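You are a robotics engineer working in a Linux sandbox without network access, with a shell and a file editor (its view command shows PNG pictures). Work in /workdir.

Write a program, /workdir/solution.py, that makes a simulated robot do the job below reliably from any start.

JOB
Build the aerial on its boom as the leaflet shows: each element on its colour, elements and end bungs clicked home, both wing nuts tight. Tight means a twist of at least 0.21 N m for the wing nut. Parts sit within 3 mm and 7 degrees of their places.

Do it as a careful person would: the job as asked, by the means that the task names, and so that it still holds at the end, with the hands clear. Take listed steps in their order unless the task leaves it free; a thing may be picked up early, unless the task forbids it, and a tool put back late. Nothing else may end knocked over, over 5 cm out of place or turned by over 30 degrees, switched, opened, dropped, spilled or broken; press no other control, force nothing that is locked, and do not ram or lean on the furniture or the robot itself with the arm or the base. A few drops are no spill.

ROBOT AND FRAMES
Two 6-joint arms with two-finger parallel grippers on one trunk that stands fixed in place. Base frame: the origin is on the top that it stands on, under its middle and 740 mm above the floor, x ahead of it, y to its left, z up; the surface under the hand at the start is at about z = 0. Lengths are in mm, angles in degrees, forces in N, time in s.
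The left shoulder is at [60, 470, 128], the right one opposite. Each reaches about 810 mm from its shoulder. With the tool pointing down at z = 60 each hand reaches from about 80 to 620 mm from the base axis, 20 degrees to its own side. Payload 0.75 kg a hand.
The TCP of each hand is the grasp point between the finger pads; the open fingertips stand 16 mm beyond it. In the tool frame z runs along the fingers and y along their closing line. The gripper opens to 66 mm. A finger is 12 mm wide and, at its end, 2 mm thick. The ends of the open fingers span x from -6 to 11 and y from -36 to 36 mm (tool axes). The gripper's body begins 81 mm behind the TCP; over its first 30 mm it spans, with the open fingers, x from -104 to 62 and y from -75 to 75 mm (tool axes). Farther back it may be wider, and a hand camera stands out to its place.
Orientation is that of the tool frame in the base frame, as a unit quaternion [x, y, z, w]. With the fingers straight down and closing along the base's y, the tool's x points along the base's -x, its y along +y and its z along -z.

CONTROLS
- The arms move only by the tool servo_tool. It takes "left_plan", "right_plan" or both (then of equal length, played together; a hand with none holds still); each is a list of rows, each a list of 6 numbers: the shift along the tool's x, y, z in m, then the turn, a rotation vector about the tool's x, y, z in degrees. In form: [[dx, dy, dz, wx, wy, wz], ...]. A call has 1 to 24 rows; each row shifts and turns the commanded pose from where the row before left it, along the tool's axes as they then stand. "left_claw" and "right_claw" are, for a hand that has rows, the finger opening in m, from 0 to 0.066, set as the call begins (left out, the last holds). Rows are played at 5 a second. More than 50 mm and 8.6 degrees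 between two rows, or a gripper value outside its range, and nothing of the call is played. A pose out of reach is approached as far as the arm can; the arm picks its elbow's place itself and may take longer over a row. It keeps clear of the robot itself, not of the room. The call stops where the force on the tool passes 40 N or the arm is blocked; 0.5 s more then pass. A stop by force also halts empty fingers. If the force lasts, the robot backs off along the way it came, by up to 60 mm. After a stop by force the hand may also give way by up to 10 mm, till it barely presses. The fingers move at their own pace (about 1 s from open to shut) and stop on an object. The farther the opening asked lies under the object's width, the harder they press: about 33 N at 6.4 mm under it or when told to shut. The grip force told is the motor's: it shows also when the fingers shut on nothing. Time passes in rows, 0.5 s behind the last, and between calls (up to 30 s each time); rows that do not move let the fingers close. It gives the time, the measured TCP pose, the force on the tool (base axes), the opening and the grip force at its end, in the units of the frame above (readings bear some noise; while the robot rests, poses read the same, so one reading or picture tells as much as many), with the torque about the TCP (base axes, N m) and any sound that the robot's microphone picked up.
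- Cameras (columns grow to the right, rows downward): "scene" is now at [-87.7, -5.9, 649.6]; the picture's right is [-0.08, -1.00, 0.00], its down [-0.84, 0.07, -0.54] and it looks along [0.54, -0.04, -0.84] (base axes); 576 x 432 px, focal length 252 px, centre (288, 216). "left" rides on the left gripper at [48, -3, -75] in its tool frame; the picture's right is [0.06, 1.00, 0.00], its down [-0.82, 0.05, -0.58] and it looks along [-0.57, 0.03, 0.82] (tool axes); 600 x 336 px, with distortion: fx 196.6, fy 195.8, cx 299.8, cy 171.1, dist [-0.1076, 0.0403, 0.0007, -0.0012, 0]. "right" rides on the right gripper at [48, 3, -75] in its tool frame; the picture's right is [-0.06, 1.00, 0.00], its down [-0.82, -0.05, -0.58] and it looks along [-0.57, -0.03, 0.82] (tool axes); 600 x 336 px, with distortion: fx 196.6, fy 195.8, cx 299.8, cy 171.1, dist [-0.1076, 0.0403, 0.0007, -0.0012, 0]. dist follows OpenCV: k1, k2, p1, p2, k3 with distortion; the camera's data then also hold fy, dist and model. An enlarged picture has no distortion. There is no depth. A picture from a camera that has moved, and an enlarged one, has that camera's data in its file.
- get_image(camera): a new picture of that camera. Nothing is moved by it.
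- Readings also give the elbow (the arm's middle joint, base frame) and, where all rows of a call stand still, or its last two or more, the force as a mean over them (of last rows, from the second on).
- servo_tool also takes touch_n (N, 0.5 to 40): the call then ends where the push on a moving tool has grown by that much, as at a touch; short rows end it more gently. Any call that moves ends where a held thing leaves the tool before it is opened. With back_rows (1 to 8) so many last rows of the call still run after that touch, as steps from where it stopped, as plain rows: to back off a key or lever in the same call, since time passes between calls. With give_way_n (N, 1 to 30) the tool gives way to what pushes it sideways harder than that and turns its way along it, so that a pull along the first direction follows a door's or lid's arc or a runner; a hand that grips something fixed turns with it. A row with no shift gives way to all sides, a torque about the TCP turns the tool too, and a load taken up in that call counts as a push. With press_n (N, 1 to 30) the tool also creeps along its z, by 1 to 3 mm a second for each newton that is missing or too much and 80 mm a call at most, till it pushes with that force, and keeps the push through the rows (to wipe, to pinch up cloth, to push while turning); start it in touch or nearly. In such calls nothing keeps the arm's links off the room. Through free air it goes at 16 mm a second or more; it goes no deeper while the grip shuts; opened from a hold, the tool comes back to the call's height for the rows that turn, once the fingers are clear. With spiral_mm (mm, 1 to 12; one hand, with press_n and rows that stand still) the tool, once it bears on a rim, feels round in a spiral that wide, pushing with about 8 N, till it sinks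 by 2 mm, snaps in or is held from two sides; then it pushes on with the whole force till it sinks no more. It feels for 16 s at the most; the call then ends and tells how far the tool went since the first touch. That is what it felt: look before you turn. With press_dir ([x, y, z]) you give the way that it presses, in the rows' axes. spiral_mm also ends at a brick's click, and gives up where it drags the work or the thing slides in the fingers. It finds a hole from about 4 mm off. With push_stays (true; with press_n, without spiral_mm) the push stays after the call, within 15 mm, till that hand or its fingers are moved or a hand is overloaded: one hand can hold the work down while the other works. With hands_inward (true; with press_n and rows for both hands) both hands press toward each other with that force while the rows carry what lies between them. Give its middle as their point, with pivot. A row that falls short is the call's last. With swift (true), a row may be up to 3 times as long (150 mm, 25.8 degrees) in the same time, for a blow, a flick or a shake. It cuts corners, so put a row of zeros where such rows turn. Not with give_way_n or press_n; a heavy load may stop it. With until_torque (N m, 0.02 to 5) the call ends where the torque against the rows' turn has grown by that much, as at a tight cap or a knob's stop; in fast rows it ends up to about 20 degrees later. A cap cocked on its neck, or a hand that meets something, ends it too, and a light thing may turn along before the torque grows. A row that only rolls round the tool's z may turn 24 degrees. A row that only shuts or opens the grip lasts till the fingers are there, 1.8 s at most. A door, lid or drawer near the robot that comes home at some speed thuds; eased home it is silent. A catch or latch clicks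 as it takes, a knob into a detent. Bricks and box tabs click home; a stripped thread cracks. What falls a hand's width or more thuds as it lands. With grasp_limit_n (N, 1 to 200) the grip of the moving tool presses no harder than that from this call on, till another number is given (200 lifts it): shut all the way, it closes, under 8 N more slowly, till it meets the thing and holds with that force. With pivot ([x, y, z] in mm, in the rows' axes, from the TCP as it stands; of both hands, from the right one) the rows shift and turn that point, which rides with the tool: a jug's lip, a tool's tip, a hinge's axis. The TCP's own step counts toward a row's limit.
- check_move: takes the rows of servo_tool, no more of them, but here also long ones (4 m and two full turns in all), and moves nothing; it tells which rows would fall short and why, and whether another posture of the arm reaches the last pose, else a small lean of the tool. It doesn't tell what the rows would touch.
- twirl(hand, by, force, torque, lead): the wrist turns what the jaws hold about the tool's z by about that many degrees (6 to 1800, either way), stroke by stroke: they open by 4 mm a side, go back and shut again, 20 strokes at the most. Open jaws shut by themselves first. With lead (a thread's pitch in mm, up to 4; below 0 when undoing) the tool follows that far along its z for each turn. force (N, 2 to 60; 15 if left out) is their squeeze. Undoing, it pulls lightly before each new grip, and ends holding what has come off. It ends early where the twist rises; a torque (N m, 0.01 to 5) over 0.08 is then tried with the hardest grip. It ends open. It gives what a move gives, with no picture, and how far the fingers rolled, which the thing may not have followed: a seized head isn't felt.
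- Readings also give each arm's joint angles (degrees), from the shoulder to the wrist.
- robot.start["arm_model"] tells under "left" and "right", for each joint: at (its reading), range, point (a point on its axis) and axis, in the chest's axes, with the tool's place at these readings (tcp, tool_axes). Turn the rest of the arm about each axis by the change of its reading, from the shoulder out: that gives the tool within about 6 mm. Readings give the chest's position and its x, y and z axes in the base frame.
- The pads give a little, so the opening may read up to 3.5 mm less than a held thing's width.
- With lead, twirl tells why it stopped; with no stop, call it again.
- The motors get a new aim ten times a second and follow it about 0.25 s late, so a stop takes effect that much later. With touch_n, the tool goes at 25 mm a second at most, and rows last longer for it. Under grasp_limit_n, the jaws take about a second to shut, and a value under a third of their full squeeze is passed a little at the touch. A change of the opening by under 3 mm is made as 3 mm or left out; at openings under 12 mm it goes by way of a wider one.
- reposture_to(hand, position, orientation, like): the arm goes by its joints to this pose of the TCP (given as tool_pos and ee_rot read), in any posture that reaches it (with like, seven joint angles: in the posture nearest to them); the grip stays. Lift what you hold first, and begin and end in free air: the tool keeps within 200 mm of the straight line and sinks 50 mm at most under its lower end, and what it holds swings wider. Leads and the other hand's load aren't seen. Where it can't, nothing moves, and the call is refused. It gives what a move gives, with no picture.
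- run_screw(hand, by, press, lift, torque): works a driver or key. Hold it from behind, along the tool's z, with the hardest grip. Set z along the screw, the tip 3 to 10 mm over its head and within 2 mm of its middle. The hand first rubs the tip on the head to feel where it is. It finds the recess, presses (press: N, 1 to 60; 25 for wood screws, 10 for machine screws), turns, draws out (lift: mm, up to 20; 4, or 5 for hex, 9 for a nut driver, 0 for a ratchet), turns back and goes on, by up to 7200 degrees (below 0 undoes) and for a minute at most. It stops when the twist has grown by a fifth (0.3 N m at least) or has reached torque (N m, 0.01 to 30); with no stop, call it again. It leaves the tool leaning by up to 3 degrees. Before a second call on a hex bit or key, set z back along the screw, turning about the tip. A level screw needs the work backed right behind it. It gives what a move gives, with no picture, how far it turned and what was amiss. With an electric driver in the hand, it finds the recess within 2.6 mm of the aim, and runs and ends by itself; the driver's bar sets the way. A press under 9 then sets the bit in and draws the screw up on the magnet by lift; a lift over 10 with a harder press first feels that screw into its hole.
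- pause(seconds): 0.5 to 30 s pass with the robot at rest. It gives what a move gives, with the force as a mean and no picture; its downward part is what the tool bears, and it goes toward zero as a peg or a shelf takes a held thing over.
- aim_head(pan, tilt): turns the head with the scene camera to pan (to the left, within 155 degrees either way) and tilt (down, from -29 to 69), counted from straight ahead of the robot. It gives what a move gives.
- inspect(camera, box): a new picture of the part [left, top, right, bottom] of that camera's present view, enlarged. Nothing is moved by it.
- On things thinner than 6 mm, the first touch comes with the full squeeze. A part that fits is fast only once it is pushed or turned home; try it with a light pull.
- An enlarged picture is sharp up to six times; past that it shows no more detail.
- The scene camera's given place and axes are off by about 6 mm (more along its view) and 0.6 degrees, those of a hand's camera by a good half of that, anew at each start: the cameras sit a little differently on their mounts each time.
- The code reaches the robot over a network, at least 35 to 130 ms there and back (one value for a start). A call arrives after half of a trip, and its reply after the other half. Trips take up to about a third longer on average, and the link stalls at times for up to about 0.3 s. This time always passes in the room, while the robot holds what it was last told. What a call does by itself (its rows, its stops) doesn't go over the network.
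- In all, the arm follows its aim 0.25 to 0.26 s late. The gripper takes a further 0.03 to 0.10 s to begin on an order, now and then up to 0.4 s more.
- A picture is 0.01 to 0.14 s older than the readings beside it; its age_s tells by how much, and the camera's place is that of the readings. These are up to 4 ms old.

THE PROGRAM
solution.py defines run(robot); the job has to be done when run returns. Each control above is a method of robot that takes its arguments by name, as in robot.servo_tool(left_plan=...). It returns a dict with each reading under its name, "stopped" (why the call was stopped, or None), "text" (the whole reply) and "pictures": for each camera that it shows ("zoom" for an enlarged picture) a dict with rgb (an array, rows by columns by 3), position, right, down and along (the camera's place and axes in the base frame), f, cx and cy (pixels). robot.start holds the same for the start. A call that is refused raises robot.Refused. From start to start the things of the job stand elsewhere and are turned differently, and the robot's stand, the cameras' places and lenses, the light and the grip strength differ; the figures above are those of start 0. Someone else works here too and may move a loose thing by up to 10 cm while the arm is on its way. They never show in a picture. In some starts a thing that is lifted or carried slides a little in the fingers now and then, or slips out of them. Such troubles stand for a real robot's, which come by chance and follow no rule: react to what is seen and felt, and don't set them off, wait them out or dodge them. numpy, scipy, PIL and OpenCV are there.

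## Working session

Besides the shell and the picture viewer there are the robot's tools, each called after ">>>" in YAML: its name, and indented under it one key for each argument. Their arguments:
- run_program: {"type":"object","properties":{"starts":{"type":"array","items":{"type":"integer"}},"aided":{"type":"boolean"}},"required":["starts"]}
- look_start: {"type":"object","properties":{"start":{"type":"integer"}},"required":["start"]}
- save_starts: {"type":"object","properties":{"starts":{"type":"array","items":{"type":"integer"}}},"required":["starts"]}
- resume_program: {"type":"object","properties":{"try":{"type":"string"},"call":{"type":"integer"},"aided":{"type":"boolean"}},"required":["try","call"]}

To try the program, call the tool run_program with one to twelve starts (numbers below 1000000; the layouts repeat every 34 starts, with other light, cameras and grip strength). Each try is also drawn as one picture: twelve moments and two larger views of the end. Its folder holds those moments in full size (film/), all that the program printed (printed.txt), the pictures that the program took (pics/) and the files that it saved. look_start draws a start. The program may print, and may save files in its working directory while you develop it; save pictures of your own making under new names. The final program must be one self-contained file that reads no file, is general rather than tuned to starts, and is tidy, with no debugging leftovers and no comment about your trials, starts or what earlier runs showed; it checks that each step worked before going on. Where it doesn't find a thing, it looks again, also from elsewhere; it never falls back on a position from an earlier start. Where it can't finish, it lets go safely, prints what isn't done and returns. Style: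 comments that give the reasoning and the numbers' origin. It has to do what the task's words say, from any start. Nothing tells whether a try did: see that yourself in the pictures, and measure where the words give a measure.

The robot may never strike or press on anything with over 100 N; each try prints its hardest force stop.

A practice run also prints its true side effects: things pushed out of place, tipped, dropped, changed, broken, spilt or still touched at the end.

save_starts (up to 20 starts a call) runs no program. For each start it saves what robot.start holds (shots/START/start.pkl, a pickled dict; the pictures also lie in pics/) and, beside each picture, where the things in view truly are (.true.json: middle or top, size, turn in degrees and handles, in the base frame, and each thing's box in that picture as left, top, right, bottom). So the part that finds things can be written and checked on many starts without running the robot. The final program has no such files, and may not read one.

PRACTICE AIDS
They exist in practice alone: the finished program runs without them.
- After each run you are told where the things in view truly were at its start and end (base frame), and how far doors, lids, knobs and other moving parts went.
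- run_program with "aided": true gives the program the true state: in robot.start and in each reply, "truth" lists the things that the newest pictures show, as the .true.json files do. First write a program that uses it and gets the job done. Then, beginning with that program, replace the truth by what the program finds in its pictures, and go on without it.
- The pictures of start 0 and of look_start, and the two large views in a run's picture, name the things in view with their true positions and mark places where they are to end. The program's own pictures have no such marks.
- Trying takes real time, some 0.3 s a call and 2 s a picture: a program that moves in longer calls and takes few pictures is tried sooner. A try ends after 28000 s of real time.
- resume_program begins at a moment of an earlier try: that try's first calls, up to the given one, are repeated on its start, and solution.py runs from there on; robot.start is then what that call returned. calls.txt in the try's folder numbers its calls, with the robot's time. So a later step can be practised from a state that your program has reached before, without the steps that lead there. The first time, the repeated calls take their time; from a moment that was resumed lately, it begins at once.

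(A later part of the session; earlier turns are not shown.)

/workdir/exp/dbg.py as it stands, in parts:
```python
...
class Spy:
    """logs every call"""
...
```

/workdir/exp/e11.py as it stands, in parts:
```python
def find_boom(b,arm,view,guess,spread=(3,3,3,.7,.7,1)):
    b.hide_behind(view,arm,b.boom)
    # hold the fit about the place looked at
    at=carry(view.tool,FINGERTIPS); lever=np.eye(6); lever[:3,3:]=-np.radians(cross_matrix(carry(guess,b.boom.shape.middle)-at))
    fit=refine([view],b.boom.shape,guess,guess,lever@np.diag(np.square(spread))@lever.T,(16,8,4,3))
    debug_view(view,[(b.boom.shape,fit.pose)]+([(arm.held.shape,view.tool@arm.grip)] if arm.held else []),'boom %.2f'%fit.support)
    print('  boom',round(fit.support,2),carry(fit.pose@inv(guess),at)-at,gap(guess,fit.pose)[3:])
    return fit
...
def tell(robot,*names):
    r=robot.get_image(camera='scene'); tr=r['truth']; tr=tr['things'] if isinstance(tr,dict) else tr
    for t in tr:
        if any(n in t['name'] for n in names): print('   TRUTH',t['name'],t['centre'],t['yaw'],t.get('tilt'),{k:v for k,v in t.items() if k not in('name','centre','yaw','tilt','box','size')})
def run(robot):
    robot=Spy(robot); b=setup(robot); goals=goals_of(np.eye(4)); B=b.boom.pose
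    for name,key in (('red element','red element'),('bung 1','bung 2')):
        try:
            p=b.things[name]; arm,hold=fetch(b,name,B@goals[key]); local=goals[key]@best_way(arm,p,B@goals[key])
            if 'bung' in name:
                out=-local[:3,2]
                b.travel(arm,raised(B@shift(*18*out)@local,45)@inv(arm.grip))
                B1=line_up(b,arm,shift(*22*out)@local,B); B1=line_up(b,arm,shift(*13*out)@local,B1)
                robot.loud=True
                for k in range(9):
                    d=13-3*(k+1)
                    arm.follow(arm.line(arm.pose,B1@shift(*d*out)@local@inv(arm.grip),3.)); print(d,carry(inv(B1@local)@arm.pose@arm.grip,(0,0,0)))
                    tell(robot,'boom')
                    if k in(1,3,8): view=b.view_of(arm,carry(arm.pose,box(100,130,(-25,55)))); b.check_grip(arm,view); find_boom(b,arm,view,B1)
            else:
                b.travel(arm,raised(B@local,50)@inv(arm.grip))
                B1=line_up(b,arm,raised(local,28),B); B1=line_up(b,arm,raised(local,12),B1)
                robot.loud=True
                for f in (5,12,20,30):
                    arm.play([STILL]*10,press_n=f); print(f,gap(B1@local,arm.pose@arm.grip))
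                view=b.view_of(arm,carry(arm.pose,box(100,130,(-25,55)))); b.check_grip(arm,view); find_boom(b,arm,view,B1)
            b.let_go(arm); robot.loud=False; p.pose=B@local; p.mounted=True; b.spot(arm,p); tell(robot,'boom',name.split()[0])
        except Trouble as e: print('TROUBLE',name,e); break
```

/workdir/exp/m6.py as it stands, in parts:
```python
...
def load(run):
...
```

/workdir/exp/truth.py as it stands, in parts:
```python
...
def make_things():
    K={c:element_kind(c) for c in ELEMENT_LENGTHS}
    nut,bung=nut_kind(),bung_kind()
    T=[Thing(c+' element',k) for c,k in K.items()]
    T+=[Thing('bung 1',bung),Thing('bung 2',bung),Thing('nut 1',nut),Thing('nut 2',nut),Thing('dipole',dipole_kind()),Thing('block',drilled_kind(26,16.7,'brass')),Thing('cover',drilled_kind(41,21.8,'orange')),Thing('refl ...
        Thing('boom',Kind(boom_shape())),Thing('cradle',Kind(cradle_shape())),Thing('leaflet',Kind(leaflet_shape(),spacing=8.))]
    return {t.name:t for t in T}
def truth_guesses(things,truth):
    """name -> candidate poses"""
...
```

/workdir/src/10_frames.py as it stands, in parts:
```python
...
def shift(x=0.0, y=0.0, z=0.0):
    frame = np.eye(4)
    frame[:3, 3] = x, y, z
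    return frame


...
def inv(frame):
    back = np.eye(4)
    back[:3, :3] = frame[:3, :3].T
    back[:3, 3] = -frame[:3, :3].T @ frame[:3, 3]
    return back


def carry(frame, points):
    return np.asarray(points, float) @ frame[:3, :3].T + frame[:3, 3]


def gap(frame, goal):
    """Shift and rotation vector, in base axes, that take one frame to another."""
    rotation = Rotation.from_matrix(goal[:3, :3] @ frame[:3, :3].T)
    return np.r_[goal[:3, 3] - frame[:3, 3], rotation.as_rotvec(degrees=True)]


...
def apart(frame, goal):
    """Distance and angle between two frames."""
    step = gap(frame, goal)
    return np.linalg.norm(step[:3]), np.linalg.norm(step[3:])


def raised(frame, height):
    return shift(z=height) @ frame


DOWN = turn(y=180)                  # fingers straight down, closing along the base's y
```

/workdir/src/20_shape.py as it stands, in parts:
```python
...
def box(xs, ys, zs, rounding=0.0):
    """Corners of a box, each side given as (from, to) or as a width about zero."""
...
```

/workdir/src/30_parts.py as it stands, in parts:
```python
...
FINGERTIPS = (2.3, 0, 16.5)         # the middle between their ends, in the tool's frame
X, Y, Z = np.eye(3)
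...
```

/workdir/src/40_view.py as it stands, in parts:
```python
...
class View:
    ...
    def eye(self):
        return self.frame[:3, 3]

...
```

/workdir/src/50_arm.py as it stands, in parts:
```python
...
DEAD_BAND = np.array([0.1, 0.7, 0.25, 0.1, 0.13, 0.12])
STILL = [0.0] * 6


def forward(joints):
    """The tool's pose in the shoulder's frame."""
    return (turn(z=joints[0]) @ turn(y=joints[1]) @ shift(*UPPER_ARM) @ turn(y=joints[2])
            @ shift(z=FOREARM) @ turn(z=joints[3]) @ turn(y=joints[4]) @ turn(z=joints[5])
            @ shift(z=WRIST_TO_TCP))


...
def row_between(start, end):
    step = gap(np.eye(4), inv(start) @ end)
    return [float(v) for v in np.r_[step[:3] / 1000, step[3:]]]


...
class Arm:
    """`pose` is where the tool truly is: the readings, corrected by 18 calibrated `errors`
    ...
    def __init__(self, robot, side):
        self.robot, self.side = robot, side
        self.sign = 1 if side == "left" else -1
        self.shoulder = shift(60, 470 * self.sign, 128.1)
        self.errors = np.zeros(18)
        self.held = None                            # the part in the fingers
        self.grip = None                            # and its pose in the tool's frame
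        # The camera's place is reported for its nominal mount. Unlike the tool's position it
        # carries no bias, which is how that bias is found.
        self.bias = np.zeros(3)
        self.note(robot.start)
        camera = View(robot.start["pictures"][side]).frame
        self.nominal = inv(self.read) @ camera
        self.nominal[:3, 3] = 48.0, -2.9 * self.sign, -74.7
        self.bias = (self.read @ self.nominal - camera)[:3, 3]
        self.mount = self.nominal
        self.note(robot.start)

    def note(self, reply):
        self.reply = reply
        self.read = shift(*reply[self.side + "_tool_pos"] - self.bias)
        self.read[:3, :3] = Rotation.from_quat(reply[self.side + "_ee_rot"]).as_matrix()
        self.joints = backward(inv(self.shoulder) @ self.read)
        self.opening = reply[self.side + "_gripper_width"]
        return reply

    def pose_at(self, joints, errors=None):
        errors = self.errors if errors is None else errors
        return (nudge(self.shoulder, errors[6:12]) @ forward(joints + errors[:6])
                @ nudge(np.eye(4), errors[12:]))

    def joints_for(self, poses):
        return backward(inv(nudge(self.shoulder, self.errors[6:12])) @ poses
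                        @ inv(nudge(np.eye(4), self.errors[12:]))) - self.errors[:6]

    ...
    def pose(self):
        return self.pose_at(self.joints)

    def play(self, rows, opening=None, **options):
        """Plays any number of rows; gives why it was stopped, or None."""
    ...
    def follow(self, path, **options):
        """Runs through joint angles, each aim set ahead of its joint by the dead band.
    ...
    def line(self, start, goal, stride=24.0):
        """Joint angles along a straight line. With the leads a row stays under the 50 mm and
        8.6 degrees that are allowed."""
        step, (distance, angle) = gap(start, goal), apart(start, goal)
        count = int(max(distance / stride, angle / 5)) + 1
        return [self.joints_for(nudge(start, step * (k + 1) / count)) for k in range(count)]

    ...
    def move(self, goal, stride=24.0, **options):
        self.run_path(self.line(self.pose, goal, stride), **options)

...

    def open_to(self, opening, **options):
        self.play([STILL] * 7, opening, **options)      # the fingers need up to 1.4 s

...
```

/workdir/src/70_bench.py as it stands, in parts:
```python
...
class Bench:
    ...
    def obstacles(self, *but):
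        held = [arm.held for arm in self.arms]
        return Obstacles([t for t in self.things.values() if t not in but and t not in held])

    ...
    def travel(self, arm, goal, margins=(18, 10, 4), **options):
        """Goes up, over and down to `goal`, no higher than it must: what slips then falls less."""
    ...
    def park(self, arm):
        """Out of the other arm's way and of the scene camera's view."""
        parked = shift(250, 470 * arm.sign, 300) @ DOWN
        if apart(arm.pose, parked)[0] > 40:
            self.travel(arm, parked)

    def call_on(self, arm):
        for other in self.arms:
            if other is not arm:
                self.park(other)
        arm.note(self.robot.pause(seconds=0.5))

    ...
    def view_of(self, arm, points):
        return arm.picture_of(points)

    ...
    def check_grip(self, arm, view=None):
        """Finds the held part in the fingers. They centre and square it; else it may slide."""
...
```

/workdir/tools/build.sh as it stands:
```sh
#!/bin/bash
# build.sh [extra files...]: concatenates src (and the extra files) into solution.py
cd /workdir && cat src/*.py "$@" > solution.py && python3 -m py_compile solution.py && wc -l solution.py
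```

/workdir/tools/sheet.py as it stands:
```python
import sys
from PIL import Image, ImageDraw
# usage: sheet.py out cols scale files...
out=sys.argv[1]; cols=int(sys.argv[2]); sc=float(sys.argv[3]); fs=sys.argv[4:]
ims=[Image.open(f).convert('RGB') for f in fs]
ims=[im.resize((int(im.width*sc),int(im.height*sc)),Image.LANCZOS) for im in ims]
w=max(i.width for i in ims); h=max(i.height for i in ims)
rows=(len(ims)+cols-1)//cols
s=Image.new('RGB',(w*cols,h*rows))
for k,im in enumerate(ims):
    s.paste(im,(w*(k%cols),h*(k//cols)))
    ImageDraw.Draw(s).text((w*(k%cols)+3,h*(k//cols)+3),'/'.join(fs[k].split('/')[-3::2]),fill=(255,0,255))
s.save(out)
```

>>> run_program:
  starts: [1,16]
  aided: true

```text
start 1: the program ran to its end; ended at 281 s after 142 calls; force stops 0; side effects: none; picture: runs/016_start1/film.png
truly, at the start (base frame, mm): loop dipole middle [275.0, 403.0, 9.0], turned 96.0 degrees; brass matching block middle [514.0, 45.0, 9.0], turned 49.0 degrees; orange rain cover middle [295.0, 19.0, 11.0], turned 17.0 degrees; three-rod reflector middle [376.0, 294.0, 42.0], turned 90.0 degrees; red element middle [320.0, -521.0, 9.0], turned -48.0 degrees; yellow element middle [463.0, -284.0, 9.0], turned 83.0 degrees; green element middle [431.0, -28.0, 9.0], turned 3.0 degrees; blue element middle [109.0, -229.0, 9.0], turned 14.0 degrees; white element middle [161.0, -27.0, 9.0], turned -113.0 degrees; wing nut middle [367.0, -382.0, 7.0], turned 75.0 degrees; wing nut middle [459.0, -346.0, 7.0], turned 144.0 degrees; black end bung middle [315.0, 187.0, 12.0], turned -113.0 degrees; black end bung middle [237.0, 70.0, 12.0], turned -109.0 degrees; aerial boom middle [378.0, -10.0, 56.0], turned -90.0 degrees; leaflet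 middle [676.0, -3.0, 133.0], turned -92.0 degrees
truly, at the end (base frame, mm): loop dipole middle [275.0, 403.0, 9.0], turned 96.0 degrees; brass matching block middle [514.0, 45.0, 9.0], turned 49.0 degrees; orange rain cover middle [295.0, 19.0, 11.0], turned 17.0 degrees; three-rod reflector middle [376.0, 294.0, 42.0], turned 90.0 degrees; red element middle [320.0, -521.0, 9.0], turned -48.0 degrees; yellow element middle [463.0, -284.0, 9.0], turned 83.0 degrees; green element middle [431.0, -28.0, 9.0], turned 3.0 degrees; blue element middle [109.0, -229.0, 9.0], turned 14.0 degrees; white element middle [161.0, -27.0, 9.0], turned -113.0 degrees; wing nut middle [367.0, -382.0, 7.0], turned 75.0 degrees; wing nut middle [459.0, -346.0, 7.0], turned 144.0 degrees; black end bung middle [315.0, 187.0, 12.0], turned -113.0 degrees; black end bung middle [237.0, 70.0, 12.0], turned -109.0 degrees; aerial boom middle [378.0, -10.0, 56.0], turned -90.0 degrees; leaflet middle [676.0, -3.0, 133.0], turned -92.0 degrees
left 0 K Nm/rad -19.2 res 0.062 x range -0.26 0.42 zero at 0.00
left 1 K Nm/rad -13.7 res 0.297 x range -1.25 0.75 zero at 0.06
left 2 K Nm/rad -76.1 res 0.461 x range -0.57 0.96 zero at 0.19
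left 3 K Nm/rad -4.0 res 0.047 x range -0.33 0.33 zero at -0.06
left 4 K Nm/rad -7.1 res 0.371 x range -0.78 0.16 zero at -0.72
left 5 K Nm/rad -1.4 res 0.023 x range -0.45 0.64 zero at 0.04
right 0 K Nm/rad -21.6 res 0.069 x range -0.32 0.28 zero at -0.02
right 1 K Nm/rad -4.3 res 0.498 x range -1.31 1.15 zero at 0.90
right 2 K Nm/rad -37.9 res 0.878 x range -1.24 0.27 zero at -0.54
right 3 K Nm/rad -5.3 res 0.043 x range -0.28 0.45 zero at 0.09
right 4 K Nm/rad -66.9 res 0.589 x range -0.23 0.86 zero at 0.23
right 5 K Nm/rad -1.5 res 0.023 x range -0.41 0.39 zero at -0.02

start 16: the program ran to its end; ended at 286 s after 142 calls; force stops 0; side effects: none; picture: runs/016_start16/film.png
truly, at the start (base frame, mm): loop dipole middle [166.0, 268.0, 9.0], turned -4.0 degrees; brass matching block middle [469.0, 215.0, 9.0], turned 87.0 degrees; orange rain cover middle [156.0, -302.0, 11.0], turned -71.0 degrees; three-rod reflector middle [493.0, 352.0, 42.0], turned -72.0 degrees; red element middle [463.0, -505.0, 9.0], turned -105.0 degrees; yellow element middle [362.0, -303.0, 12.0], turned -93.0 degrees; green element middle [595.0, -321.0, 9.0], turned 13.0 degrees; blue element middle [236.0, -508.0, 9.0], turned 9.0 degrees; white element middle [439.0, -384.0, 9.0], turned 68.0 degrees; wing nut middle [318.0, -162.0, 7.0], turned -38.0 degrees; wing nut middle [103.0, -97.0, 7.0], turned -141.0 degrees; black end bung middle [250.0, 110.0, 12.0], turned -123.0 degrees; black end bung middle [202.0, -23.0, 12.0], turned -108.0 degrees; aerial boom middle [378.0, -10.0, 56.0], turned -90.0 degrees; leaflet middle [656.0, 30.0, 133.0], turned -94.0 degrees
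truly, at the end (base frame, mm): loop dipole middle [166.0, 268.0, 9.0], turned -4.0 degrees; brass matching block middle [469.0, 215.0, 9.0], turned 87.0 degrees; orange rain cover middle [156.0, -302.0, 11.0], turned -71.0 degrees; three-rod reflector middle [493.0, 352.0, 42.0], turned -72.0 degrees; red element middle [463.0, -505.0, 9.0], turned -105.0 degrees; yellow element middle [362.0, -303.0, 12.0], turned -93.0 degrees; green element middle [595.0, -321.0, 9.0], turned 13.0 degrees; blue element middle [236.0, -508.0, 9.0], turned 9.0 degrees; white element middle [439.0, -384.0, 9.0], turned 68.0 degrees; wing nut middle [318.0, -162.0, 7.0], turned -38.0 degrees; wing nut middle [103.0, -97.0, 7.0], turned -141.0 degrees; black end bung middle [250.0, 110.0, 12.0], turned -123.0 degrees; black end bung middle [202.0, -23.0, 12.0], turned -108.0 degrees; aerial boom middle [378.0, -10.0, 56.0], turned -90.0 degrees; leaflet middle [656.0, 30.0, 133.0], turned -94.0 degrees
left 0 K Nm/rad -22.8 res 0.062 x range -0.26 0.31 zero at -0.05
left 1 K Nm/rad -15.3 res 0.321 x range -1.34 0.93 zero at 0.10
left 2 K Nm/rad -94.2 res 0.407 x range -0.61 0.51 zero at 0.00
left 3 K Nm/rad -4.0 res 0.045 x range -0.44 0.33 zero at -0.13
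left 4 K Nm/rad -9.4 res 0.401 x range -0.44 0.44 zero at -0.29
left 5 K Nm/rad -1.2 res 0.021 x range -0.42 0.49 zero at 0.16
right 0 K Nm/rad -30.0 res 0.073 x range -0.39 0.18 zero at -0.10
right 1 K Nm/rad 1.2 res 0.402 x range -1.24 0.93 zero at -2.88
right 2 K Nm/rad -91.3 res 0.649 x range -0.73 0.69 zero at -0.04
right 3 K Nm/rad -5.4 res 0.050 x range -0.3 0.52 zero at 0.02
right 4 K Nm/rad -57.1 res 0.554 x range -0.29 0.62 zero at 0.05
right 5 K Nm/rad -1.3 res 0.019 x range -0.48 0.4 zero at 0.01
```

```bash
cd /workdir; cat > exp/e12.py <<'E'
def jac(arm,q):
    P=arm.shoulder@forward(q)
    J=np.array([gap(P,arm.shoulder@forward(q+.01*s))/.01 for s in np.eye(6)]).T
    J[:3]*=180/np.pi/1000
    return J
def run(robot):
    robot=Spy(robot); things=make_things(); tr=robot.start['truth']; G=truth_guesses(things,tr['things'] if isinstance(tr,dict) else tr)
    for k,g in G.items(): things[k].pose=g[0]
    b=Bench(robot,things); D=[]
    for a in b.arms: a.note(robot.pause(seconds=.5)); b.park(a)
    ob=b.obstacles(); rng=np.random.default_rng(0)
    K=np.radians([400,400,400,80,80,80])
    for a in b.arms:
        b.call_on(a)
        grid=np.array(list(itertools.product(range(150,450,20),range(-300,300,20),[10.]))); grid=grid[(ob.tree.query(grid)[0]>50)&(abs(np.linalg.norm(grid-a.shoulder[:3,3],axis=1)-450)<50)]
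        g=grid[ob.tree.query(grid)[0].argmax()]
        b.travel(a,shift(g[0],g[1],45)@DOWN,opening=0)
        a.follow(a.line(a.pose,shift(g[0],g[1],0)@DOWN,3.),touch_n=5)
        a.note(robot.pause(seconds=1.))
        q0=a.joints.copy(); aim=q0.copy(); J=jac(a,q0); f=0
        for k in range(50):
            f=min(f+1.5,18) if k<12 else np.clip(f+rng.normal(0,4),10,22)
            W=np.r_[rng.normal(0,2,2),-f,rng.normal(0,.05,3)*[1,1,.2]] if k>=12 else np.r_[0,0,-f,0,0,0]
            new=q0+J.T@W/K
            rows=[row_between(forward(x),forward(y)) for x,y in zip(np.linspace(aim,new,4),np.linspace(aim,new,4)[1:])]
            st=a.play(rows+[STILL]*5); aim=new; r=a.reply
            if st: print(st); break
            if k<12: print(W[2],np.array(r[a.side+'_mean force']),aim-a.joints,a.joints-q0)
            D.append((a.side,aim-a.joints,jac(a,a.joints).T@np.r_[r[a.side+'_mean force'],r[a.side+'_torque']],W,r[a.side+'_mean force'],a.joints-q0))
        X=np.array([d[1] for d in D if d[0]==a.side])[3:]; Y=np.array([d[2] for d in D if d[0]==a.side])[3:]
        for j in range(6):
            c=np.polyfit(X[:,j],Y[:,j],1); print(a.side,j,'K Nm/rad %.1f'%np.degrees(c[0]),'res %.3f'%np.std(Y[:,j]-np.polyval(c,X[:,j])),'x range',X[:,j].min().round(2),X[:,j].max().round(2),'zero at %.2f'%(-c[1]/c[0]))
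        if not st: a.play([row_between(forward(x),forward(y)) for x,y in zip(np.linspace(aim,q0,4),np.linspace(aim,q0,4)[1:])]+[STILL]*2)
        a.move(raised(a.pose,60))
    pickle.dump(D,open('D.pkl','wb'))
E
tools/build.sh exp/dbg.py exp/truth.py exp/e12.py
```

```text
1238 solution.py
```

>>> run_program:
  starts: [1]
  aided: true

```text
start 1: the program ran to its end; ended at 275 s after 121 calls; force stops 0; side effects: none; picture: runs/017_start1/film.png
truly, at the start (base frame, mm): loop dipole middle [275.0, 403.0, 9.0], turned 96.0 degrees; brass matching block middle [514.0, 45.0, 9.0], turned 49.0 degrees; orange rain cover middle [295.0, 19.0, 11.0], turned 17.0 degrees; three-rod reflector middle [376.0, 294.0, 42.0], turned 90.0 degrees; red element middle [320.0, -521.0, 9.0], turned -48.0 degrees; yellow element middle [463.0, -284.0, 9.0], turned 83.0 degrees; green element middle [431.0, -28.0, 9.0], turned 3.0 degrees; blue element middle [109.0, -229.0, 9.0], turned 14.0 degrees; white element middle [161.0, -27.0, 9.0], turned -113.0 degrees; wing nut middle [367.0, -382.0, 7.0], turned 75.0 degrees; wing nut middle [459.0, -346.0, 7.0], turned 144.0 degrees; black end bung middle [315.0, 187.0, 12.0], turned -113.0 degrees; black end bung middle [237.0, 70.0, 12.0], turned -109.0 degrees; aerial boom middle [378.0, -10.0, 56.0], turned -90.0 degrees; leaflet middle [676.0, -3.0, 133.0], turned -92.0 degrees
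truly, at the end (base frame, mm): loop dipole middle [275.0, 403.0, 9.0], turned 96.0 degrees; brass matching block middle [514.0, 45.0, 9.0], turned 49.0 degrees; orange rain cover middle [295.0, 19.0, 11.0], turned 17.0 degrees; three-rod reflector middle [376.0, 294.0, 42.0], turned 90.0 degrees; red element middle [320.0, -521.0, 9.0], turned -48.0 degrees; yellow element middle [463.0, -284.0, 9.0], turned 83.0 degrees; green element middle [431.0, -28.0, 9.0], turned 3.0 degrees; blue element middle [109.0, -229.0, 9.0], turned 14.0 degrees; white element middle [161.0, -27.0, 9.0], turned -113.0 degrees; wing nut middle [367.0, -382.0, 7.0], turned 75.0 degrees; wing nut middle [459.0, -346.0, 7.0], turned 144.0 degrees; black end bung middle [315.0, 187.0, 12.0], turned -113.0 degrees; black end bung middle [237.0, 70.0, 12.0], turned -109.0 degrees; aerial boom middle [378.0, -10.0, 56.0], turned -90.0 degrees; leaflet middle [676.0, -3.0, 133.0], turned -92.0 degrees
0.25 -0.06 -0.33 -0.05]
-12.0 [ 0.35 -4.95 11.33] [-0.05  0.88  0.07  0.09  0.46  0.01] [ 0.05 -0.2   0.35 -0.09 -0.48 -0.01]
-13.5 [ 0.71 -5.34  6.28] [-0.05  0.98  0.13  0.09  0.44  0.01] [ 0.05 -0.21  0.34 -0.09 -0.47 -0.01]
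-15.0 [ 0.33 -5.05 12.58] [-0.05  1.05  0.17  0.09  0.45  0.01] [ 0.05 -0.2   0.35 -0.09 -0.48 -0.01]
-16.5 [ 0.42 -5.4  11.77] [-0.05  1.16  0.2   0.09  0.46  0.01] [ 0.05 -0.21  0.37 -0.09 -0.49 -0.01]
-18.0 [ 0.45 -5.63  7.86] [-0.19  1.27  0.21  0.4   0.53 -0.07] [ 0.19 -0.24  0.42 -0.4  -0.57  0.07]
left 0 K Nm/rad -139.8 res 0.237 x range -0.36 0.09 zero at -0.22
left 1 K Nm/rad -157.0 res 0.857 x range 0.41 1.63 zero at -0.38
left 2 K Nm/rad -312.4 res 0.947 x range -0.29 0.46 zero at -0.55
left 3 K Nm/rad -40.2 res 0.097 x range -0.2 0.78 zero at -0.03
left 4 K Nm/rad -124.2 res 0.301 x range -0.3 0.92 zero at 0.13
left 5 K Nm/rad -7.6 res 0.031 x range -0.42 0.17 zero at -0.17
-1.5 [1.12 0.72 2.58] [ 0.    0.08  0.05 -0.   -0.    0.  ] [0. 0. 0. 0. 0. 0.]
-3.0 [0.54 0.68 7.41] [-0.02  0.24 -0.04  0.04  0.22 -0.04] [ 0.02 -0.07  0.14 -0.04 -0.23  0.04]
-4.5 [-0.33 -0.1   3.85] [-0.03  0.34  0.01  0.04  0.21 -0.06] [ 0.03 -0.09  0.15 -0.04 -0.22  0.06]
-6.0 [-0.34 -0.12  3.57] [-0.11  0.41  0.09  0.24  0.16 -0.14] [ 0.11 -0.07  0.12 -0.24 -0.17  0.14]
-7.5 [1.45 0.95 4.84] [-0.03  0.5   0.1   0.04  0.23  0.06] [ 0.03 -0.08  0.15 -0.04 -0.23 -0.06]
-9.0 [-0.19 -1.17  5.84] [-0.03  0.58  0.15  0.04  0.23  0.06] [ 0.03 -0.08  0.15 -0.04 -0.23 -0.06]
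-10.5 [1.92 1.61 6.09] [-0.03  0.67  0.21  0.04  0.22  0.06] [ 0.03 -0.08  0.15 -0.04 -0.23 -0.06]
-12.0 [1.68 0.76 8.29] [-0.03  0.75  0.26  0.04  0.22  0.06] [ 0.03 -0.08  0.15 -0.04 -0.23 -0.06]
-13.5 [ 1.27 -0.39 10.97] [-0.03  0.84  0.31  0.04  0.22  0.06] [ 0.03 -0.08  0.15 -0.04 -0.23 -0.06]
-15.0 [-0.66 -1.83  8.34] [-0.17  0.92  0.36  0.36  0.25 -0.27] [ 0.17 -0.08  0.16 -0.36 -0.26  0.27]
-16.5 [-0.95 -3.05 10.74] [-0.2   0.95  0.49  0.44  0.12 -0.35] [ 0.2  -0.03  0.07 -0.44 -0.13  0.35]
-18.0 [ 1.35  0.71 12.31] [-0.21  1.05  0.53  0.43  0.12 -0.36] [ 0.21 -0.04  0.09 -0.44 -0.13  0.36]
right 0 K Nm/rad -152.4 res 0.251 x range -0.49 -0.01 zero at -0.27
right 1 K Nm/rad -299.6 res 0.887 x range 0.41 1.34 zero at 0.10
right 2 K Nm/rad -326.9 res 0.937 x range 0.01 0.94 zero at -0.01
right 3 K Nm/rad -37.0 res 0.125 x range -0.19 0.84 zero at 0.16
right 4 K Nm/rad -115.8 res 0.263 x range -0.5 0.9 zero at 0.25
right 5 K Nm/rad 0.4 res 0.027 x range -0.56 0.06 zero at -1.27
```

```bash
cd /workdir; python3 - <<'E'
p='/workdir/src/50_arm.py'; s=open(p).read()
s=s.replace('''STILL = [0.0] * 6
''','''# N m for each degree that a joint is held back from its aim, from pressing on the table.
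STIFFNESS = np.radians([150, 270, 320, 40, 120, 10])
STILL = [0.0] * 6
''')
s=s.replace('''        self.grip = None                            # and its pose in the tool's frame
''','''        self.grip = None                            # and its pose in the tool's frame
        self.aim = None                             # the joints' aims, while the arm pushes
''')
s=s.replace('''    def open_to(self''','''    def aim_at(self, aim, **options):
        start = self.joints if self.aim is None else self.aim
        count = int(max(np.array(apart(forward(start), forward(aim))) / (4, 2))) + 1
        poses = [forward(joints) for joints in np.linspace(start, aim, count + 1)]
        rows = [row_between(a, b) for a, b in zip(poses, poses[1:])]
        self.aim = None if self.play(rows + [STILL] * 3, **options) else aim

    def push(self, goal, force, torque=(0, 0, 0)):
        """Pushes toward `goal` with a force at the fingertips, by aiming each joint as far ahead
        as it gives under its share. An aim that is only moved on along the push would slew the
        soft arm sideways by half of that way."""
        joints = self.joints_for(goal)
        tips = self.pose_at(joints) @ shift(*FINGERTIPS)
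        rates = np.array([gap(tips, self.pose_at(joints + 0.01 * step) @ shift(*FINGERTIPS))
                          for step in np.eye(6)]) / 0.01
        torques = np.degrees(rates[:, :3] / 1000) @ force + rates[:, 3:] @ torque
        give = torques / STIFFNESS
        self.aim_at(joints + give + np.clip(give, -DEAD_BAND, DEAD_BAND))

    def ease(self):
        """Ends a push. The arm springs back a little as it is relieved, so the aim follows."""
        for _ in range(2):
            if self.aim is not None:
                self.aim_at(self.joints)
        self.aim = None

    def open_to(self''')
open(p,'w').write(s)
p='/workdir/exp/e11.py'; s=open(p).read()
a=s.index("                for k in range(9):"); b=s.index("            else:\n")
s=s[:a]+'''                tool=B1@local@inv(arm.grip); arm.follow(arm.line(arm.pose,tool,2.)); print(0,gap(B1@local,arm.pose@arm.grip)); tell(robot,'boom')
                for f in (3,6,10,15,22):
                    arm.push(tool,-f*(B[:3,:3]@out)); m=gap(B1@local,arm.pose@arm.grip); print(f,m); tell(robot,'boom')
                    if np.linalg.norm(m[:3])>10: break
                arm.ease()
                view=b.view_of(arm,carry(arm.pose,box(100,130,(-25,55)))); b.check_grip(arm,view); find_boom(b,arm,view,B1)
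'''+s[b:]
s=s.replace('''                for f in (5,12,20,30):
                    arm.play([STILL]*10,press_n=f); print(f,gap(B1@local,arm.pose@arm.grip))
''','''                tool=B1@local@inv(arm.grip); arm.follow(arm.line(arm.pose,tool,2.)); print(0,gap(B1@local,arm.pose@arm.grip))
                for f in (4,8,12,16,20,25):
                    arm.push(tool,-f*Z); print(f,gap(B1@local,arm.pose@arm.grip))
                arm.ease()
''')
open(p,'w').write(s)
E
tools/build.sh exp/dbg.py exp/truth.py exp/e9.py exp/e11.py
```

```text
1314 solution.py
```

>>> run_program:
  starts: [1]
  aided: true

```text
start 1: the program ran to its end; ended at 445 s after 234 calls; force stops 0; side effects: none; picture: runs/018_start1/film.png
truly, at the start (base frame, mm): loop dipole middle [275.0, 403.0, 9.0], turned 96.0 degrees; brass matching block middle [514.0, 45.0, 9.0], turned 49.0 degrees; orange rain cover middle [295.0, 19.0, 11.0], turned 17.0 degrees; three-rod reflector middle [376.0, 294.0, 42.0], turned 90.0 degrees; red element middle [320.0, -521.0, 9.0], turned -48.0 degrees; yellow element middle [463.0, -284.0, 9.0], turned 83.0 degrees; green element middle [431.0, -28.0, 9.0], turned 3.0 degrees; blue element middle [109.0, -229.0, 9.0], turned 14.0 degrees; white element middle [161.0, -27.0, 9.0], turned -113.0 degrees; wing nut middle [367.0, -382.0, 7.0], turned 75.0 degrees; wing nut middle [459.0, -346.0, 7.0], turned 144.0 degrees; black end bung middle [315.0, 187.0, 12.0], turned -113.0 degrees; black end bung middle [237.0, 70.0, 12.0], turned -109.0 degrees; aerial boom middle [378.0, -10.0, 56.0], turned -90.0 degrees; leaflet middle [676.0, -3.0, 133.0], turned -92.0 degrees
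truly, at the end (base frame, mm): loop dipole middle [275.0, 403.0, 9.0], turned 96.0 degrees; brass matching block middle [514.0, 45.0, 9.0], turned 49.0 degrees; orange rain cover middle [295.0, 19.0, 11.0], turned 17.0 degrees; three-rod reflector middle [376.0, 294.0, 42.0], turned 90.0 degrees; red element middle [378.0, -34.0, 48.0], turned -90.0 degrees; yellow element middle [463.0, -284.0, 9.0], turned 83.0 degrees; green element middle [431.0, -28.0, 9.0], turned 3.0 degrees; blue element middle [109.0, -229.0, 9.0], turned 14.0 degrees; white element middle [161.0, -27.0, 9.0], turned -113.0 degrees; wing nut middle [367.0, -382.0, 7.0], turned 75.0 degrees; wing nut middle [459.0, -346.0, 7.0], turned 144.0 degrees; black end bung middle [378.0, 216.0, 37.0], turned 103.0 degrees; black end bung middle [237.0, 70.0, 12.0], turned -109.0 degrees; aerial boom middle [378.0, -34.0, 56.0], turned -90.0 degrees; leaflet middle [676.0, -3.0, 133.0], turned -92.0 degrees
[-0.02  0.25  0.06] [-0.04 -0.01  0.11]
  miss [ 0.01  1.    0.01  0.12 -0.13  0.1 ]
[v38]  grip bung 1 0.78 [ 0.    0.    0.06 -0.04 -0.03 -0.05] 15.9
[v39]  boom 0.95 [-0.01  0.09  0.07] [-0.01  0.   -0.1 ]
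  miss [ 0.5  -0.07  0.31 -0.25 -0.16 -0.21]
    #220 servo_tool {'left_plan': 10} t=432 p=[377.6 237.8  48.3] q=[ 35.3  15.    0.  106.    1.9  58.7 125.4] F=[-0.1  0.1 -0.4] T=[0.07 0.05 0.02] w=15.9 g=33 | 
0 [1.03 0.35 0.09 0.08 0.13 0.23]
   TRUTH aerial boom [378.0, -21.0, 56.0] -90.0 0 {'foot_top_z': [30.0, 83.0]}
    #222 servo_tool {'left_plan': 5} t=434 p=[376.7 233.5  48.5] q=[ 35.8  15.    0.  106.    2.3  58.2 125.4] F=[ 0.52  1.28 -1.01] T=[0.03 0.   0.03] w=15.9 g=33 | 
3 [ 0.17 -4.05  0.24 -0.41 -0.03 -0.1 ]
   TRUTH aerial boom [377.0, -25.0, 57.0] -90.0 0 {'foot_top_z': [30.0, 83.0]}
    #224 servo_tool {'left_plan': 5} t=435 p=[375.9 229.4  48.8] q=[ 36.1  15.    0.  105.9   2.8  57.8 125.6] F=[ 1.54  1.19 -1.04] T=[0.07 0.04 0.  ] w=15.9 g=33 | 
6 [-0.63 -8.28  0.48 -1.06 -0.2   0.06]
   TRUTH aerial boom [377.0, -29.0, 57.0] -90.0 0 {'foot_top_z': [30.0, 84.0]}
    #226 servo_tool {'left_plan': 5} t=437 p=[375.7 226.2  49. ] q=[ 36.3  15.    0.  105.9   3.3  57.4 125.5] F=[ 3.    2.41 -2.04] T=[0.11 0.02 0.06] w=15.9 g=33 | 
10 [ -0.84 -11.6    0.62  -1.63  -0.28   0.06]
   TRUTH aerial boom [377.0, -32.0, 57.0] -90.0 0 {'foot_top_z': [30.0, 84.0]}
    #228 servo_tool {'left_plan': 5} t=438 p=[376.2 224.7  49. ] q=[ 36.4  15.    0.  105.9   3.4  56.9 125.4] F=[ 0.28 -0.46 -0.82] T=[-0.03 -0.04  0.01] w=15.9 g=33 | 
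    #229 servo_tool {'left_plan': 4} t=440 p=[376.9 224.4  48.8] q=[ 36.4  15.    0.  106.    3.4  56.6 125.4] F=[0.82 0.62 0.85] T=[0.04 0.07 0.05] w=15.9 g=33 | 
[v40]  grip bung 1 0.0 [ 0.  0. -0.  0.  0. -0.] 15.9
[v41]  boom 0.59 [0.93 0.01 1.07] [-0.06  0.01  0.09]
    #231 servo_tool {'left_claw': 0.03, 'left_plan': 7} t=442 p=[376.9 224.1  49. ] q=[ 36.4  15.    0.  106.    3.3  56.6 125.4] F=[-0.95  1.01 -0.35] T=[-0.04 -0.04  0.01] w=29.9 g=0 | 
    #232 servo_tool {'left_plan': 8} t=444 p=[374.7 226.6  90.1] q=[ 36.3  11.    0.  102.9   3.1  63.9 125.4] F=[ 0.3 -0.3 -0.9] T=[ 0.   -0.04  0.02] w=29.9 g=0 | 
[v42]  spot bung 1 0.42 [-2.03  0.3   0.09 -0.    0.02 -0.01]
   TRUTH black end bung [378.0, 216.0, 37.0] 103.0 93 {'foot_top_z': [28.0, 46.0]}
   TRUTH black end bung [237.0, 70.0, 12.0] -109.0 180 {'foot_top_z': [0.0, 24.0]}
   TRUTH aerial boom [378.0, -34.0, 56.0] -90.0 0 {'foot_top_z': [30.0, 83.0]}
```

```bash
cd /workdir; grep -v "^    #.*| $" runs/018_start1/printed.txt | sed -n '/^red element right 0/,$p' | cut -c1-250 | head -70; grep -n "press\|sound\|click" runs/018_start1/log.txt | cut -c1-300 | head; python3 tools/sheet.py /tmp/s.png 2 1 runs/018_start1/v01[45].jpg runs/018_start1/v03[39].jpg runs/018_start1/v04[12].jpg
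```

```text
red element right 0 mount mount
[v6]  spot red element 0.69 [ 0.35 -0.6  -0.2  -0.05 -0.21  1.14]
[v7]  spot red element 0.72 [-0.11 -0.1   0.09  0.04 -0.24 -0.01]
  closed 17.0 18 [-0.4   0.36 -0.31  0.28 -0.16 -0.16]
[v8]  grip red element 0.71 [-0.65 -0.08 -0.94  0.12 -1.28 -0.11] 17.0
[v9]  grip red element 0.44 [-0.09  0.11 -0.   -0.02 -0.07  0.02] 17.0
[v10]  boom 0.76 [ 0.39 -0.55  1.19] [0.18 0.65 0.15]
  miss [ 0.44 -1.13  0.46 -0.06  0.6   0.12]
[v11]  grip red element 0.43 [ 0.08  0.09 -0.12 -0.2   0.06 -0.05] 17.0
[v12]  boom 0.76 [ 0.08 -0.15 -0.11] [ 0.03  0.21 -0.01]
  miss [ 0.05 -0.24 -0.69  0.15  0.4  -0.19]
[v13]  grip red element 0.46 [ 0.82  0.01 -0.97  0.04  0.35  0.01] 17.0
[v14]  boom 0.76 [ 0.23  0.21 -0.04] [-0.05  0.32  0.  ]
  miss [-1.23  0.19  0.79 -0.18  0.74  0.03]
[v15]  grip red element 0.44 [ 0.38 -0.06 -0.3   0.18  0.34 -0.01] 17.0
[v16]  boom 0.76 [-0.65 -0.37  0.1 ] [0.   0.13 0.02]
  miss [-0.8  -0.54  0.19 -0.27  0.39  0.12]
[v17]  grip red element 0.42 [-0.38 -0.04  0.33  0.11 -0.12  0.01] 17.0
[v18]  boom 0.75 [ 0.16 -0.12  0.04] [ 0.01  0.02 -0.01]
  miss [ 0.92 -0.09  1.42 -0.27 -0.05  0.11]
[v19]  grip red element 0.43 [ 0.59 -0.06 -0.6   0.14  0.23  0.03] 17.0
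[v20]  boom 0.76 [0.11 0.22 0.04] [ 0.04  0.02 -0.01]
0 [ 1.11 -0.04  3.2   0.36 -0.44  0.05]
4 [ 0.45 -2.16  3.15 -0.2   0.04 -0.04]
8 [ 0.56 -1.76  2.95 -0.2   0.04 -0.03]
12 [ 0.56 -1.62  2.85 -0.09  0.04 -0.15]
16 [ 0.66 -1.61  2.65 -0.08  0.04 -0.04]
    #155 servo_tool {'right_plan': 5} t=314 p=[371.9  -3.8  60.3] q=[  57.    46.1    0.    50.2   -2.2   82.1 -120.7] F=[ 0.64 -0.22 19.93] T=[-0.08 -0.05 -0.01] w=17.0 g=33 EXTRA {'heard': 'snap'} | heard: snap
20 [ 1.05 -1.79  1.84 -0.08  0.04 -0.04]
25 [ 1.05 -1.89  1.84 -0.08  0.04 -0.04]
[v21]  grip red element 0.46 [-0.88  0.04  1.    0.06  0.45 -0.06] 17.0
[v22]  boom 0.77 [-0.48 -2.39  1.16] [-0.22  0.24  0.01]
[v23]  spot red element 0.37 [-0.87 -3.47  0.38 -0.03 -0.23  0.56]
   TRUTH red element [377.0, -12.0, 48.0] -90.0 0 {'foot_top_z': [36.0, 60.0]}
   TRUTH aerial boom [377.0, -12.0, 56.0] -90.0 0 {'foot_top_z': [30.0, 83.0]}
bung 1 left 10 move [270. 184.]
[v24]  spot bung 1 0.88 [-0.9   1.28  0.21 -0.31  0.3  -0.35]
[v25]  spot bung 1 0.84 [-0.22 -0.41 -0.15 -0.08  0.04  0.09]
  closed 15.9 17 [ 0.46 -0.19  1.08 -0.3  -0.13 -0.02]
[v26]  grip bung 1 0.85 [ 0.64  0.03  0.82 -0.12 -0.16  0.27] 15.9
[v27]  grip bung 1 0.81 [ 0.34  0.   -0.53 -0.02  0.59 -0.21] 15.9
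[v28]  spot bung 1 0.89 [ 0.07  1.47  0.27 -0.23 -0.39 -0.03]
bung 1 left 5 mount mount
[v29]  spot bung 1 0.89 [-0.35 -0.44 -0.3  -0.04  0.3  -0.06]
[v30]  spot bung 1 0.87 [0.28 0.15 0.19 0.1  0.08 0.03]
  closed 15.9 17 [ 0.91 -0.23 -0.29 -0.17 -0.09  0.02]
[v31]  grip bung 1 0.79 [ 0.88  0.06 -0.37  0.01 -0.18 -0.2 ] 15.9
[v32]  grip bung 1 0.66 [-0.03 -0.07 -0.14  0.02 -0.39 -0.03] 15.9
[v33]  boom 0.96 [-1.18 -1.71 -0.58] [ 0.03 -0.02  0.07]
  miss [-1.36 -2.   -0.06 -0.62 -0.03 -0.05]
[v34]  grip bung 1 0.68 [ 0.03  0.04 -0.08  0.05 -0.13  0.01] 15.9
[v35]  boom 0.98 [ 0.08 -0.05  0.03] [-0.01 -0.01  0.06]
  miss [-0.03 -0.52  0.04 -0.27  0.01  0.19]
[v36]  grip bung 1 0.76 [ 0.08  0.02 -0.11  0.01 -0.06 -0.04] 15.9
[v37]  boom 0.95 [-0.02  0.25  0.06] [-0.04 -0.01  0.11]
  miss [ 0.01  1.    0.01  0.12 -0.13  0.1 ]
[v38]  grip bung 1 0.78 [ 0.    0.    0.06 -0.04 -0.03 -0.05] 15.9
[v39]  boom 0.95 [-0.01  0.09  0.07] [-0.01  0.   -0.1 ]
  miss [ 0.5  -0.07  0.31 -0.25 -0.16 -0.21]
0 [1.03 0.35 0.09 0.08 0.13 0.23]
   TRUTH aerial boom [378.0, -21.0, 56.0] -90.0 0 {'foot_top_z': [30.0, 83.0]}
3 [ 0.17 -4.05  0.24 -0.41 -0.03 -0.1 ]
   TRUTH aerial boom [377.0, -25.0, 57.0] -90.0 0 {'foot_top_z': [30.0, 83.0]}
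6 [-0.63 -8.28  0.48 -1.06 -0.2   0.06]
   TRUTH aerial boom [377.0, -29.0, 57.0] -90.0 0 {'foot_top_z': [30.0, 84.0]}
10 [ -0.84 -11.6    0.62  -1.63  -0.28   0.06]
   TRUTH aerial boom [377.0, -32.0, 57.0] -90.0 0 {'foot_top_z': [30.0, 84.0]}
[v40]  grip bung 1 0.0 [ 0.  0. -0.  0.  0. -0.] 15.9
[v41]  boom 0.59 [0.93 0.01 1.07] [-0.06  0.01  0.09]
[v42]  spot bung 1 0.42 [-2.03  0.3   0.09 -0.    0.02 -0.01]
```

View /tmp/s.png

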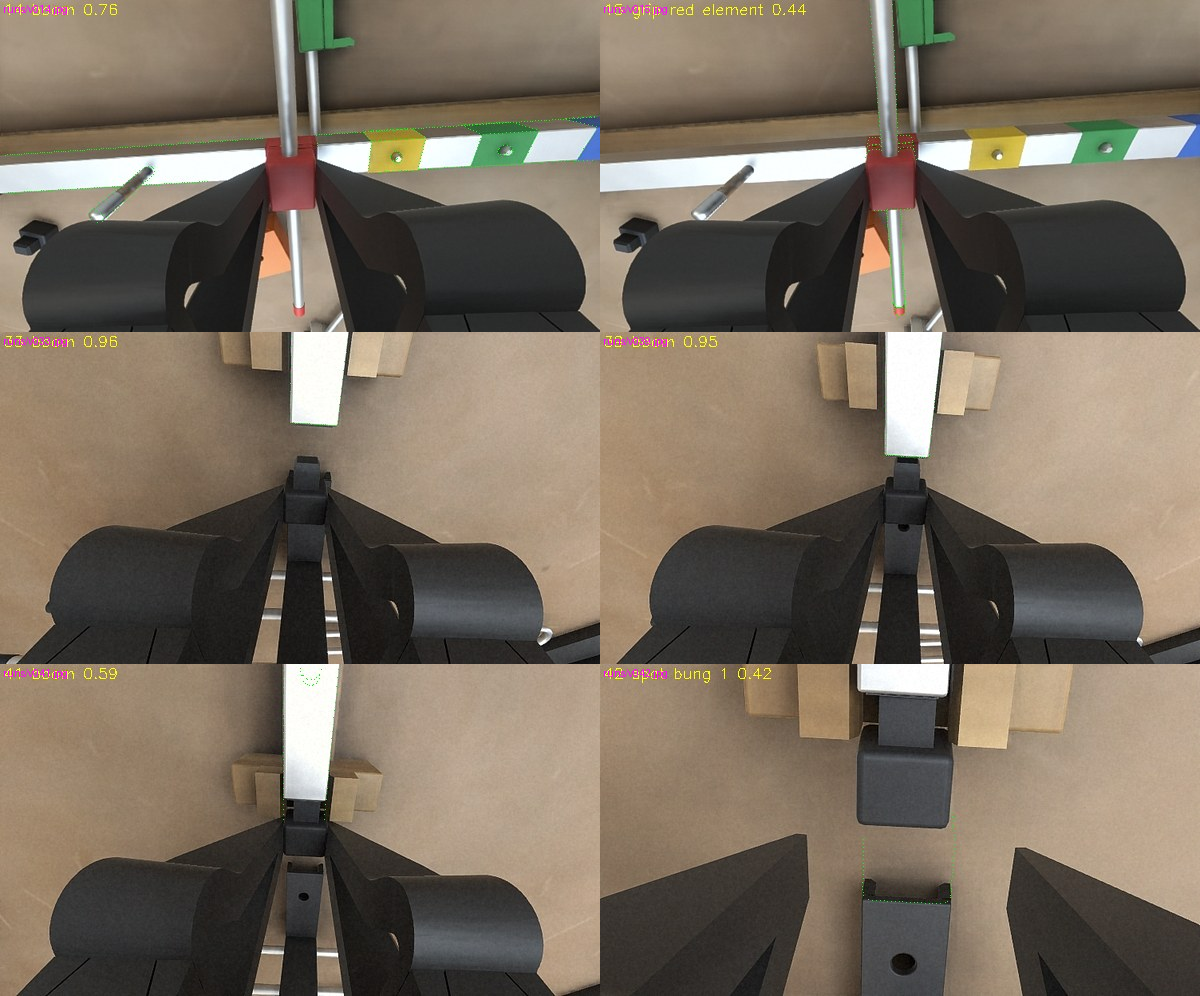

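```bash
cd /workdir
cat exp/p1.py; time python3 exp/p1.py 2>&1 | tail -90 | grep -i "none\|start\|error" 
```

```text
exec(open('/workdir/tools/dev.py').read()); exec(open('/workdir/exp/truth.py').read())
class R: pass
things=make_things()
for st in (1,6,15,16,17,19):
    r=R(); r.start=pickle.load(open(f'/workdir/shots/{st}/start.pkl','rb')); arms=[Arm(r,s) for s in('left','right')]
    G=truth_guesses(things,json.load(open(f'/workdir/shots/{st}/pics/000_scene.true.json'))['things'])
    for k,g in G.items(): things[k].pose=g[0]
    B=things['boom'].pose
    goals={'bung 1':B@shift(254,0,37.5)@turn(y=-90),'bung 2':B@shift(-254,0,37.5)@turn(y=90)}
    for c,x in BANDS.items(): goals[c+' element']=B@shift(x,0,36)
    goals['dipole']=B@shift(LONG_STUD[0],0,36); goals['block']=B@shift(LONG_STUD[0],0,49.5); goals['cover']=B@shift(LONG_STUD[0],0,49.5); goals['reflector']=B@shift(SHORT_STUD[0],0,38)
    goals['nut 1']=B@shift(LONG_STUD[0],0,72); goals['nut 2']=B@shift(SHORT_STUD[0],0,50)
    for name,goal in goals.items():
        p=things[name]; out=[]
        for it in range(5):
            t=time.time(); ob=Obstacles([x for x in things.values() if x is not p])
            def can(arm,hold): return any((goal@w@hold.tool)[2,2]<-.9 and ob.arm_clear(arm,raised(goal@w@hold.tool,z),hold.width,-5) for w in p.kind.alike for z in (0,))
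            m=Route(arms,p,ob,5).next_move(goal,can) or Route(arms,p,ob,2).next_move(goal,can)
            if m is None: out.append('NONE %.1fs'%(time.time()-t)); break
            out.append('%s h%d %s %.1fs'%(m.arm.side,[h is m.hold for h in p.kind.holds].index(True),'mount' if m.put is None else m.put[:2,3].round(),time.time()-t))
            if m.put is None: break
            p.pose=m.put
        print(st,name,out); p.pose=goal
1 block ['NONE 0.1s']
1 cover ['NONE 0.3s']
1 nut 2 ['NONE 0.1s']
6 cover ['NONE 0.1s']
6 nut 2 ['NONE 0.1s']
15 cover ['NONE 0.3s']
15 nut 2 ['NONE 0.1s']
16 nut 1 ['NONE 0.1s']
16 nut 2 ['NONE 0.2s']
17 nut 2 ['NONE 0.1s']
19 nut 1 ['NONE 0.1s']
19 nut 2 ['NONE 0.2s']
real	0m47.165s
user	1m1.146s
sys	0m0.161s
```

```bash
cd /workdir; cat exp/m7.py; sed -n 1,30p exp/m6.py; python3 - <<'E'
import pickle
L=pickle.load(open('/workdir/runs/012_start16/log.pkl','rb')); print(type(L),len(L)); x=L[0] if isinstance(L,list) else L; print(type(x),[type(y) for y in x])
E
ls runs/018_start1/pics | head -5; ls runs/018_start1/pics | wc -l
```

```text
exec(open('/workdir/exp/m6.py').read().split("if __name__")[0])
R=pickle.load(open('/workdir/exp/m6.pkl','rb'))
for k,(boom,mount,D) in R.items():
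    print(k,'support',np.percentile([d['fit'].support for d in D],[10,50,90]))
    for name,off in (('full',[]),('nograv',range(11,15)),('joints+base',range(9,21)),('joints+tool',range(6,15)),('joints',range(6,21))):
        sig=FULL.copy(); sig[list(off)]=1e-4
        x,r,chi,s=solve(D,sig); ok=np.array([d['fit'].support>.5 for d in D])
        print('  ',name.ljust(12),'chi',np.median(chi[ok]).round(1),'mad',1.5*np.median(abs(r[ok]),0),x)
        if name=='full': print(' '*60,s)
exec(open('/workdir/tools/dev.py').read())
b,c=boom_shape(),cradle_shape()
BOTH=Shape(list(zip(b.solids+c.solids,b.paints+c.paints)))
def skew(v): return np.array([[0,-v[2],v[1]],[v[2],0,-v[0]],[-v[1],v[0],0]])
def design(sh,q):
    F=forward(sh,q); p=F[-1][:3,3]; ax=[2,1,1,2,1,2]
    J=np.array([np.r_[np.radians(np.cross(f[:3,a],p-f[:3,3])),f[:3,a]] for f,a in zip(F,ax)]).T
    # gravity torque: masses at elbow, wrist, hand
    pts=[(F[2][:3,3],1,.9),(F[3][:3,3],2,.7),(carry(F[5],(0,0,100)),5,.9)]
    tau=np.array([sum(m*9.81*np.cross((x-f[:3,3])/1000,[0,0,-1])@f[:3,a] for x,last,m in pts if k<=last) for k,(f,a) in enumerate(zip(F,ax))])
    R=F[-1][:3,:3]; Z=np.zeros((3,3))
    base=np.vstack([np.eye(3),Z]); tilt=np.vstack([-np.radians(skew(p-sh)),np.eye(3)])[:,:2]
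    tool=np.block([[R,Z],[Z,R]])
    return np.c_[J,base,tilt,(J*tau)[:,1:5],tool]
NAMES='q1 q2 q3 q4 q5 q6 bx by bz tx ty g2 g3 g4 g5 x y z rx ry rz'.split()
def load(run):
    L,boom,start=pickle.load(open(f'/workdir/runs/{run}/log.pkl','rb')); out={}
    for side in('left','right'):
        nominal=inv(tool_of(start,side))@View(start['pictures'][side]).frame; nominal[:3,3]=47.97,(-2.87 if side=='left' else 2.87),-74.68
        ms=[]
        for tag,s,z,read,w,F in L:
            if s!=side or tag!='finger': continue
            v=View(z); v.frame=nominal.copy(); sh=Shape(finger_solids(w))
            T,sup,_=max((refine([v],sh,slide(v,sh,shift(*(np.array([-.57,0,.82])*k)),8)[0],np.eye(4),[4,4,4,.3,.3,.3],(16,8,4,3)) for k in(-5,0,5)),key=lambda a:a[1])
            ms.append(gap(np.eye(4),T))
        mount=inv(nudge(np.eye(4),np.mean(ms,0)))@nominal; print(side,np.mean(ms,0))
        D=[]; sh=np.array([60,470 if side=='left' else -470,128.1])
        for tag,s,z,read,w,F in L:
            if s!=side or tag=='finger': continue
            v=View(z); r=v.frame@inv(nominal); q=backward(sh,r)
<class 'tuple'> 3
<class 'tuple'> [<class 'list'>, <class 'numpy.ndarray'>, <class 'dict'>]
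000_left.json
000_left.png
000_right.json
000_right.png
000_scene.json
130
```

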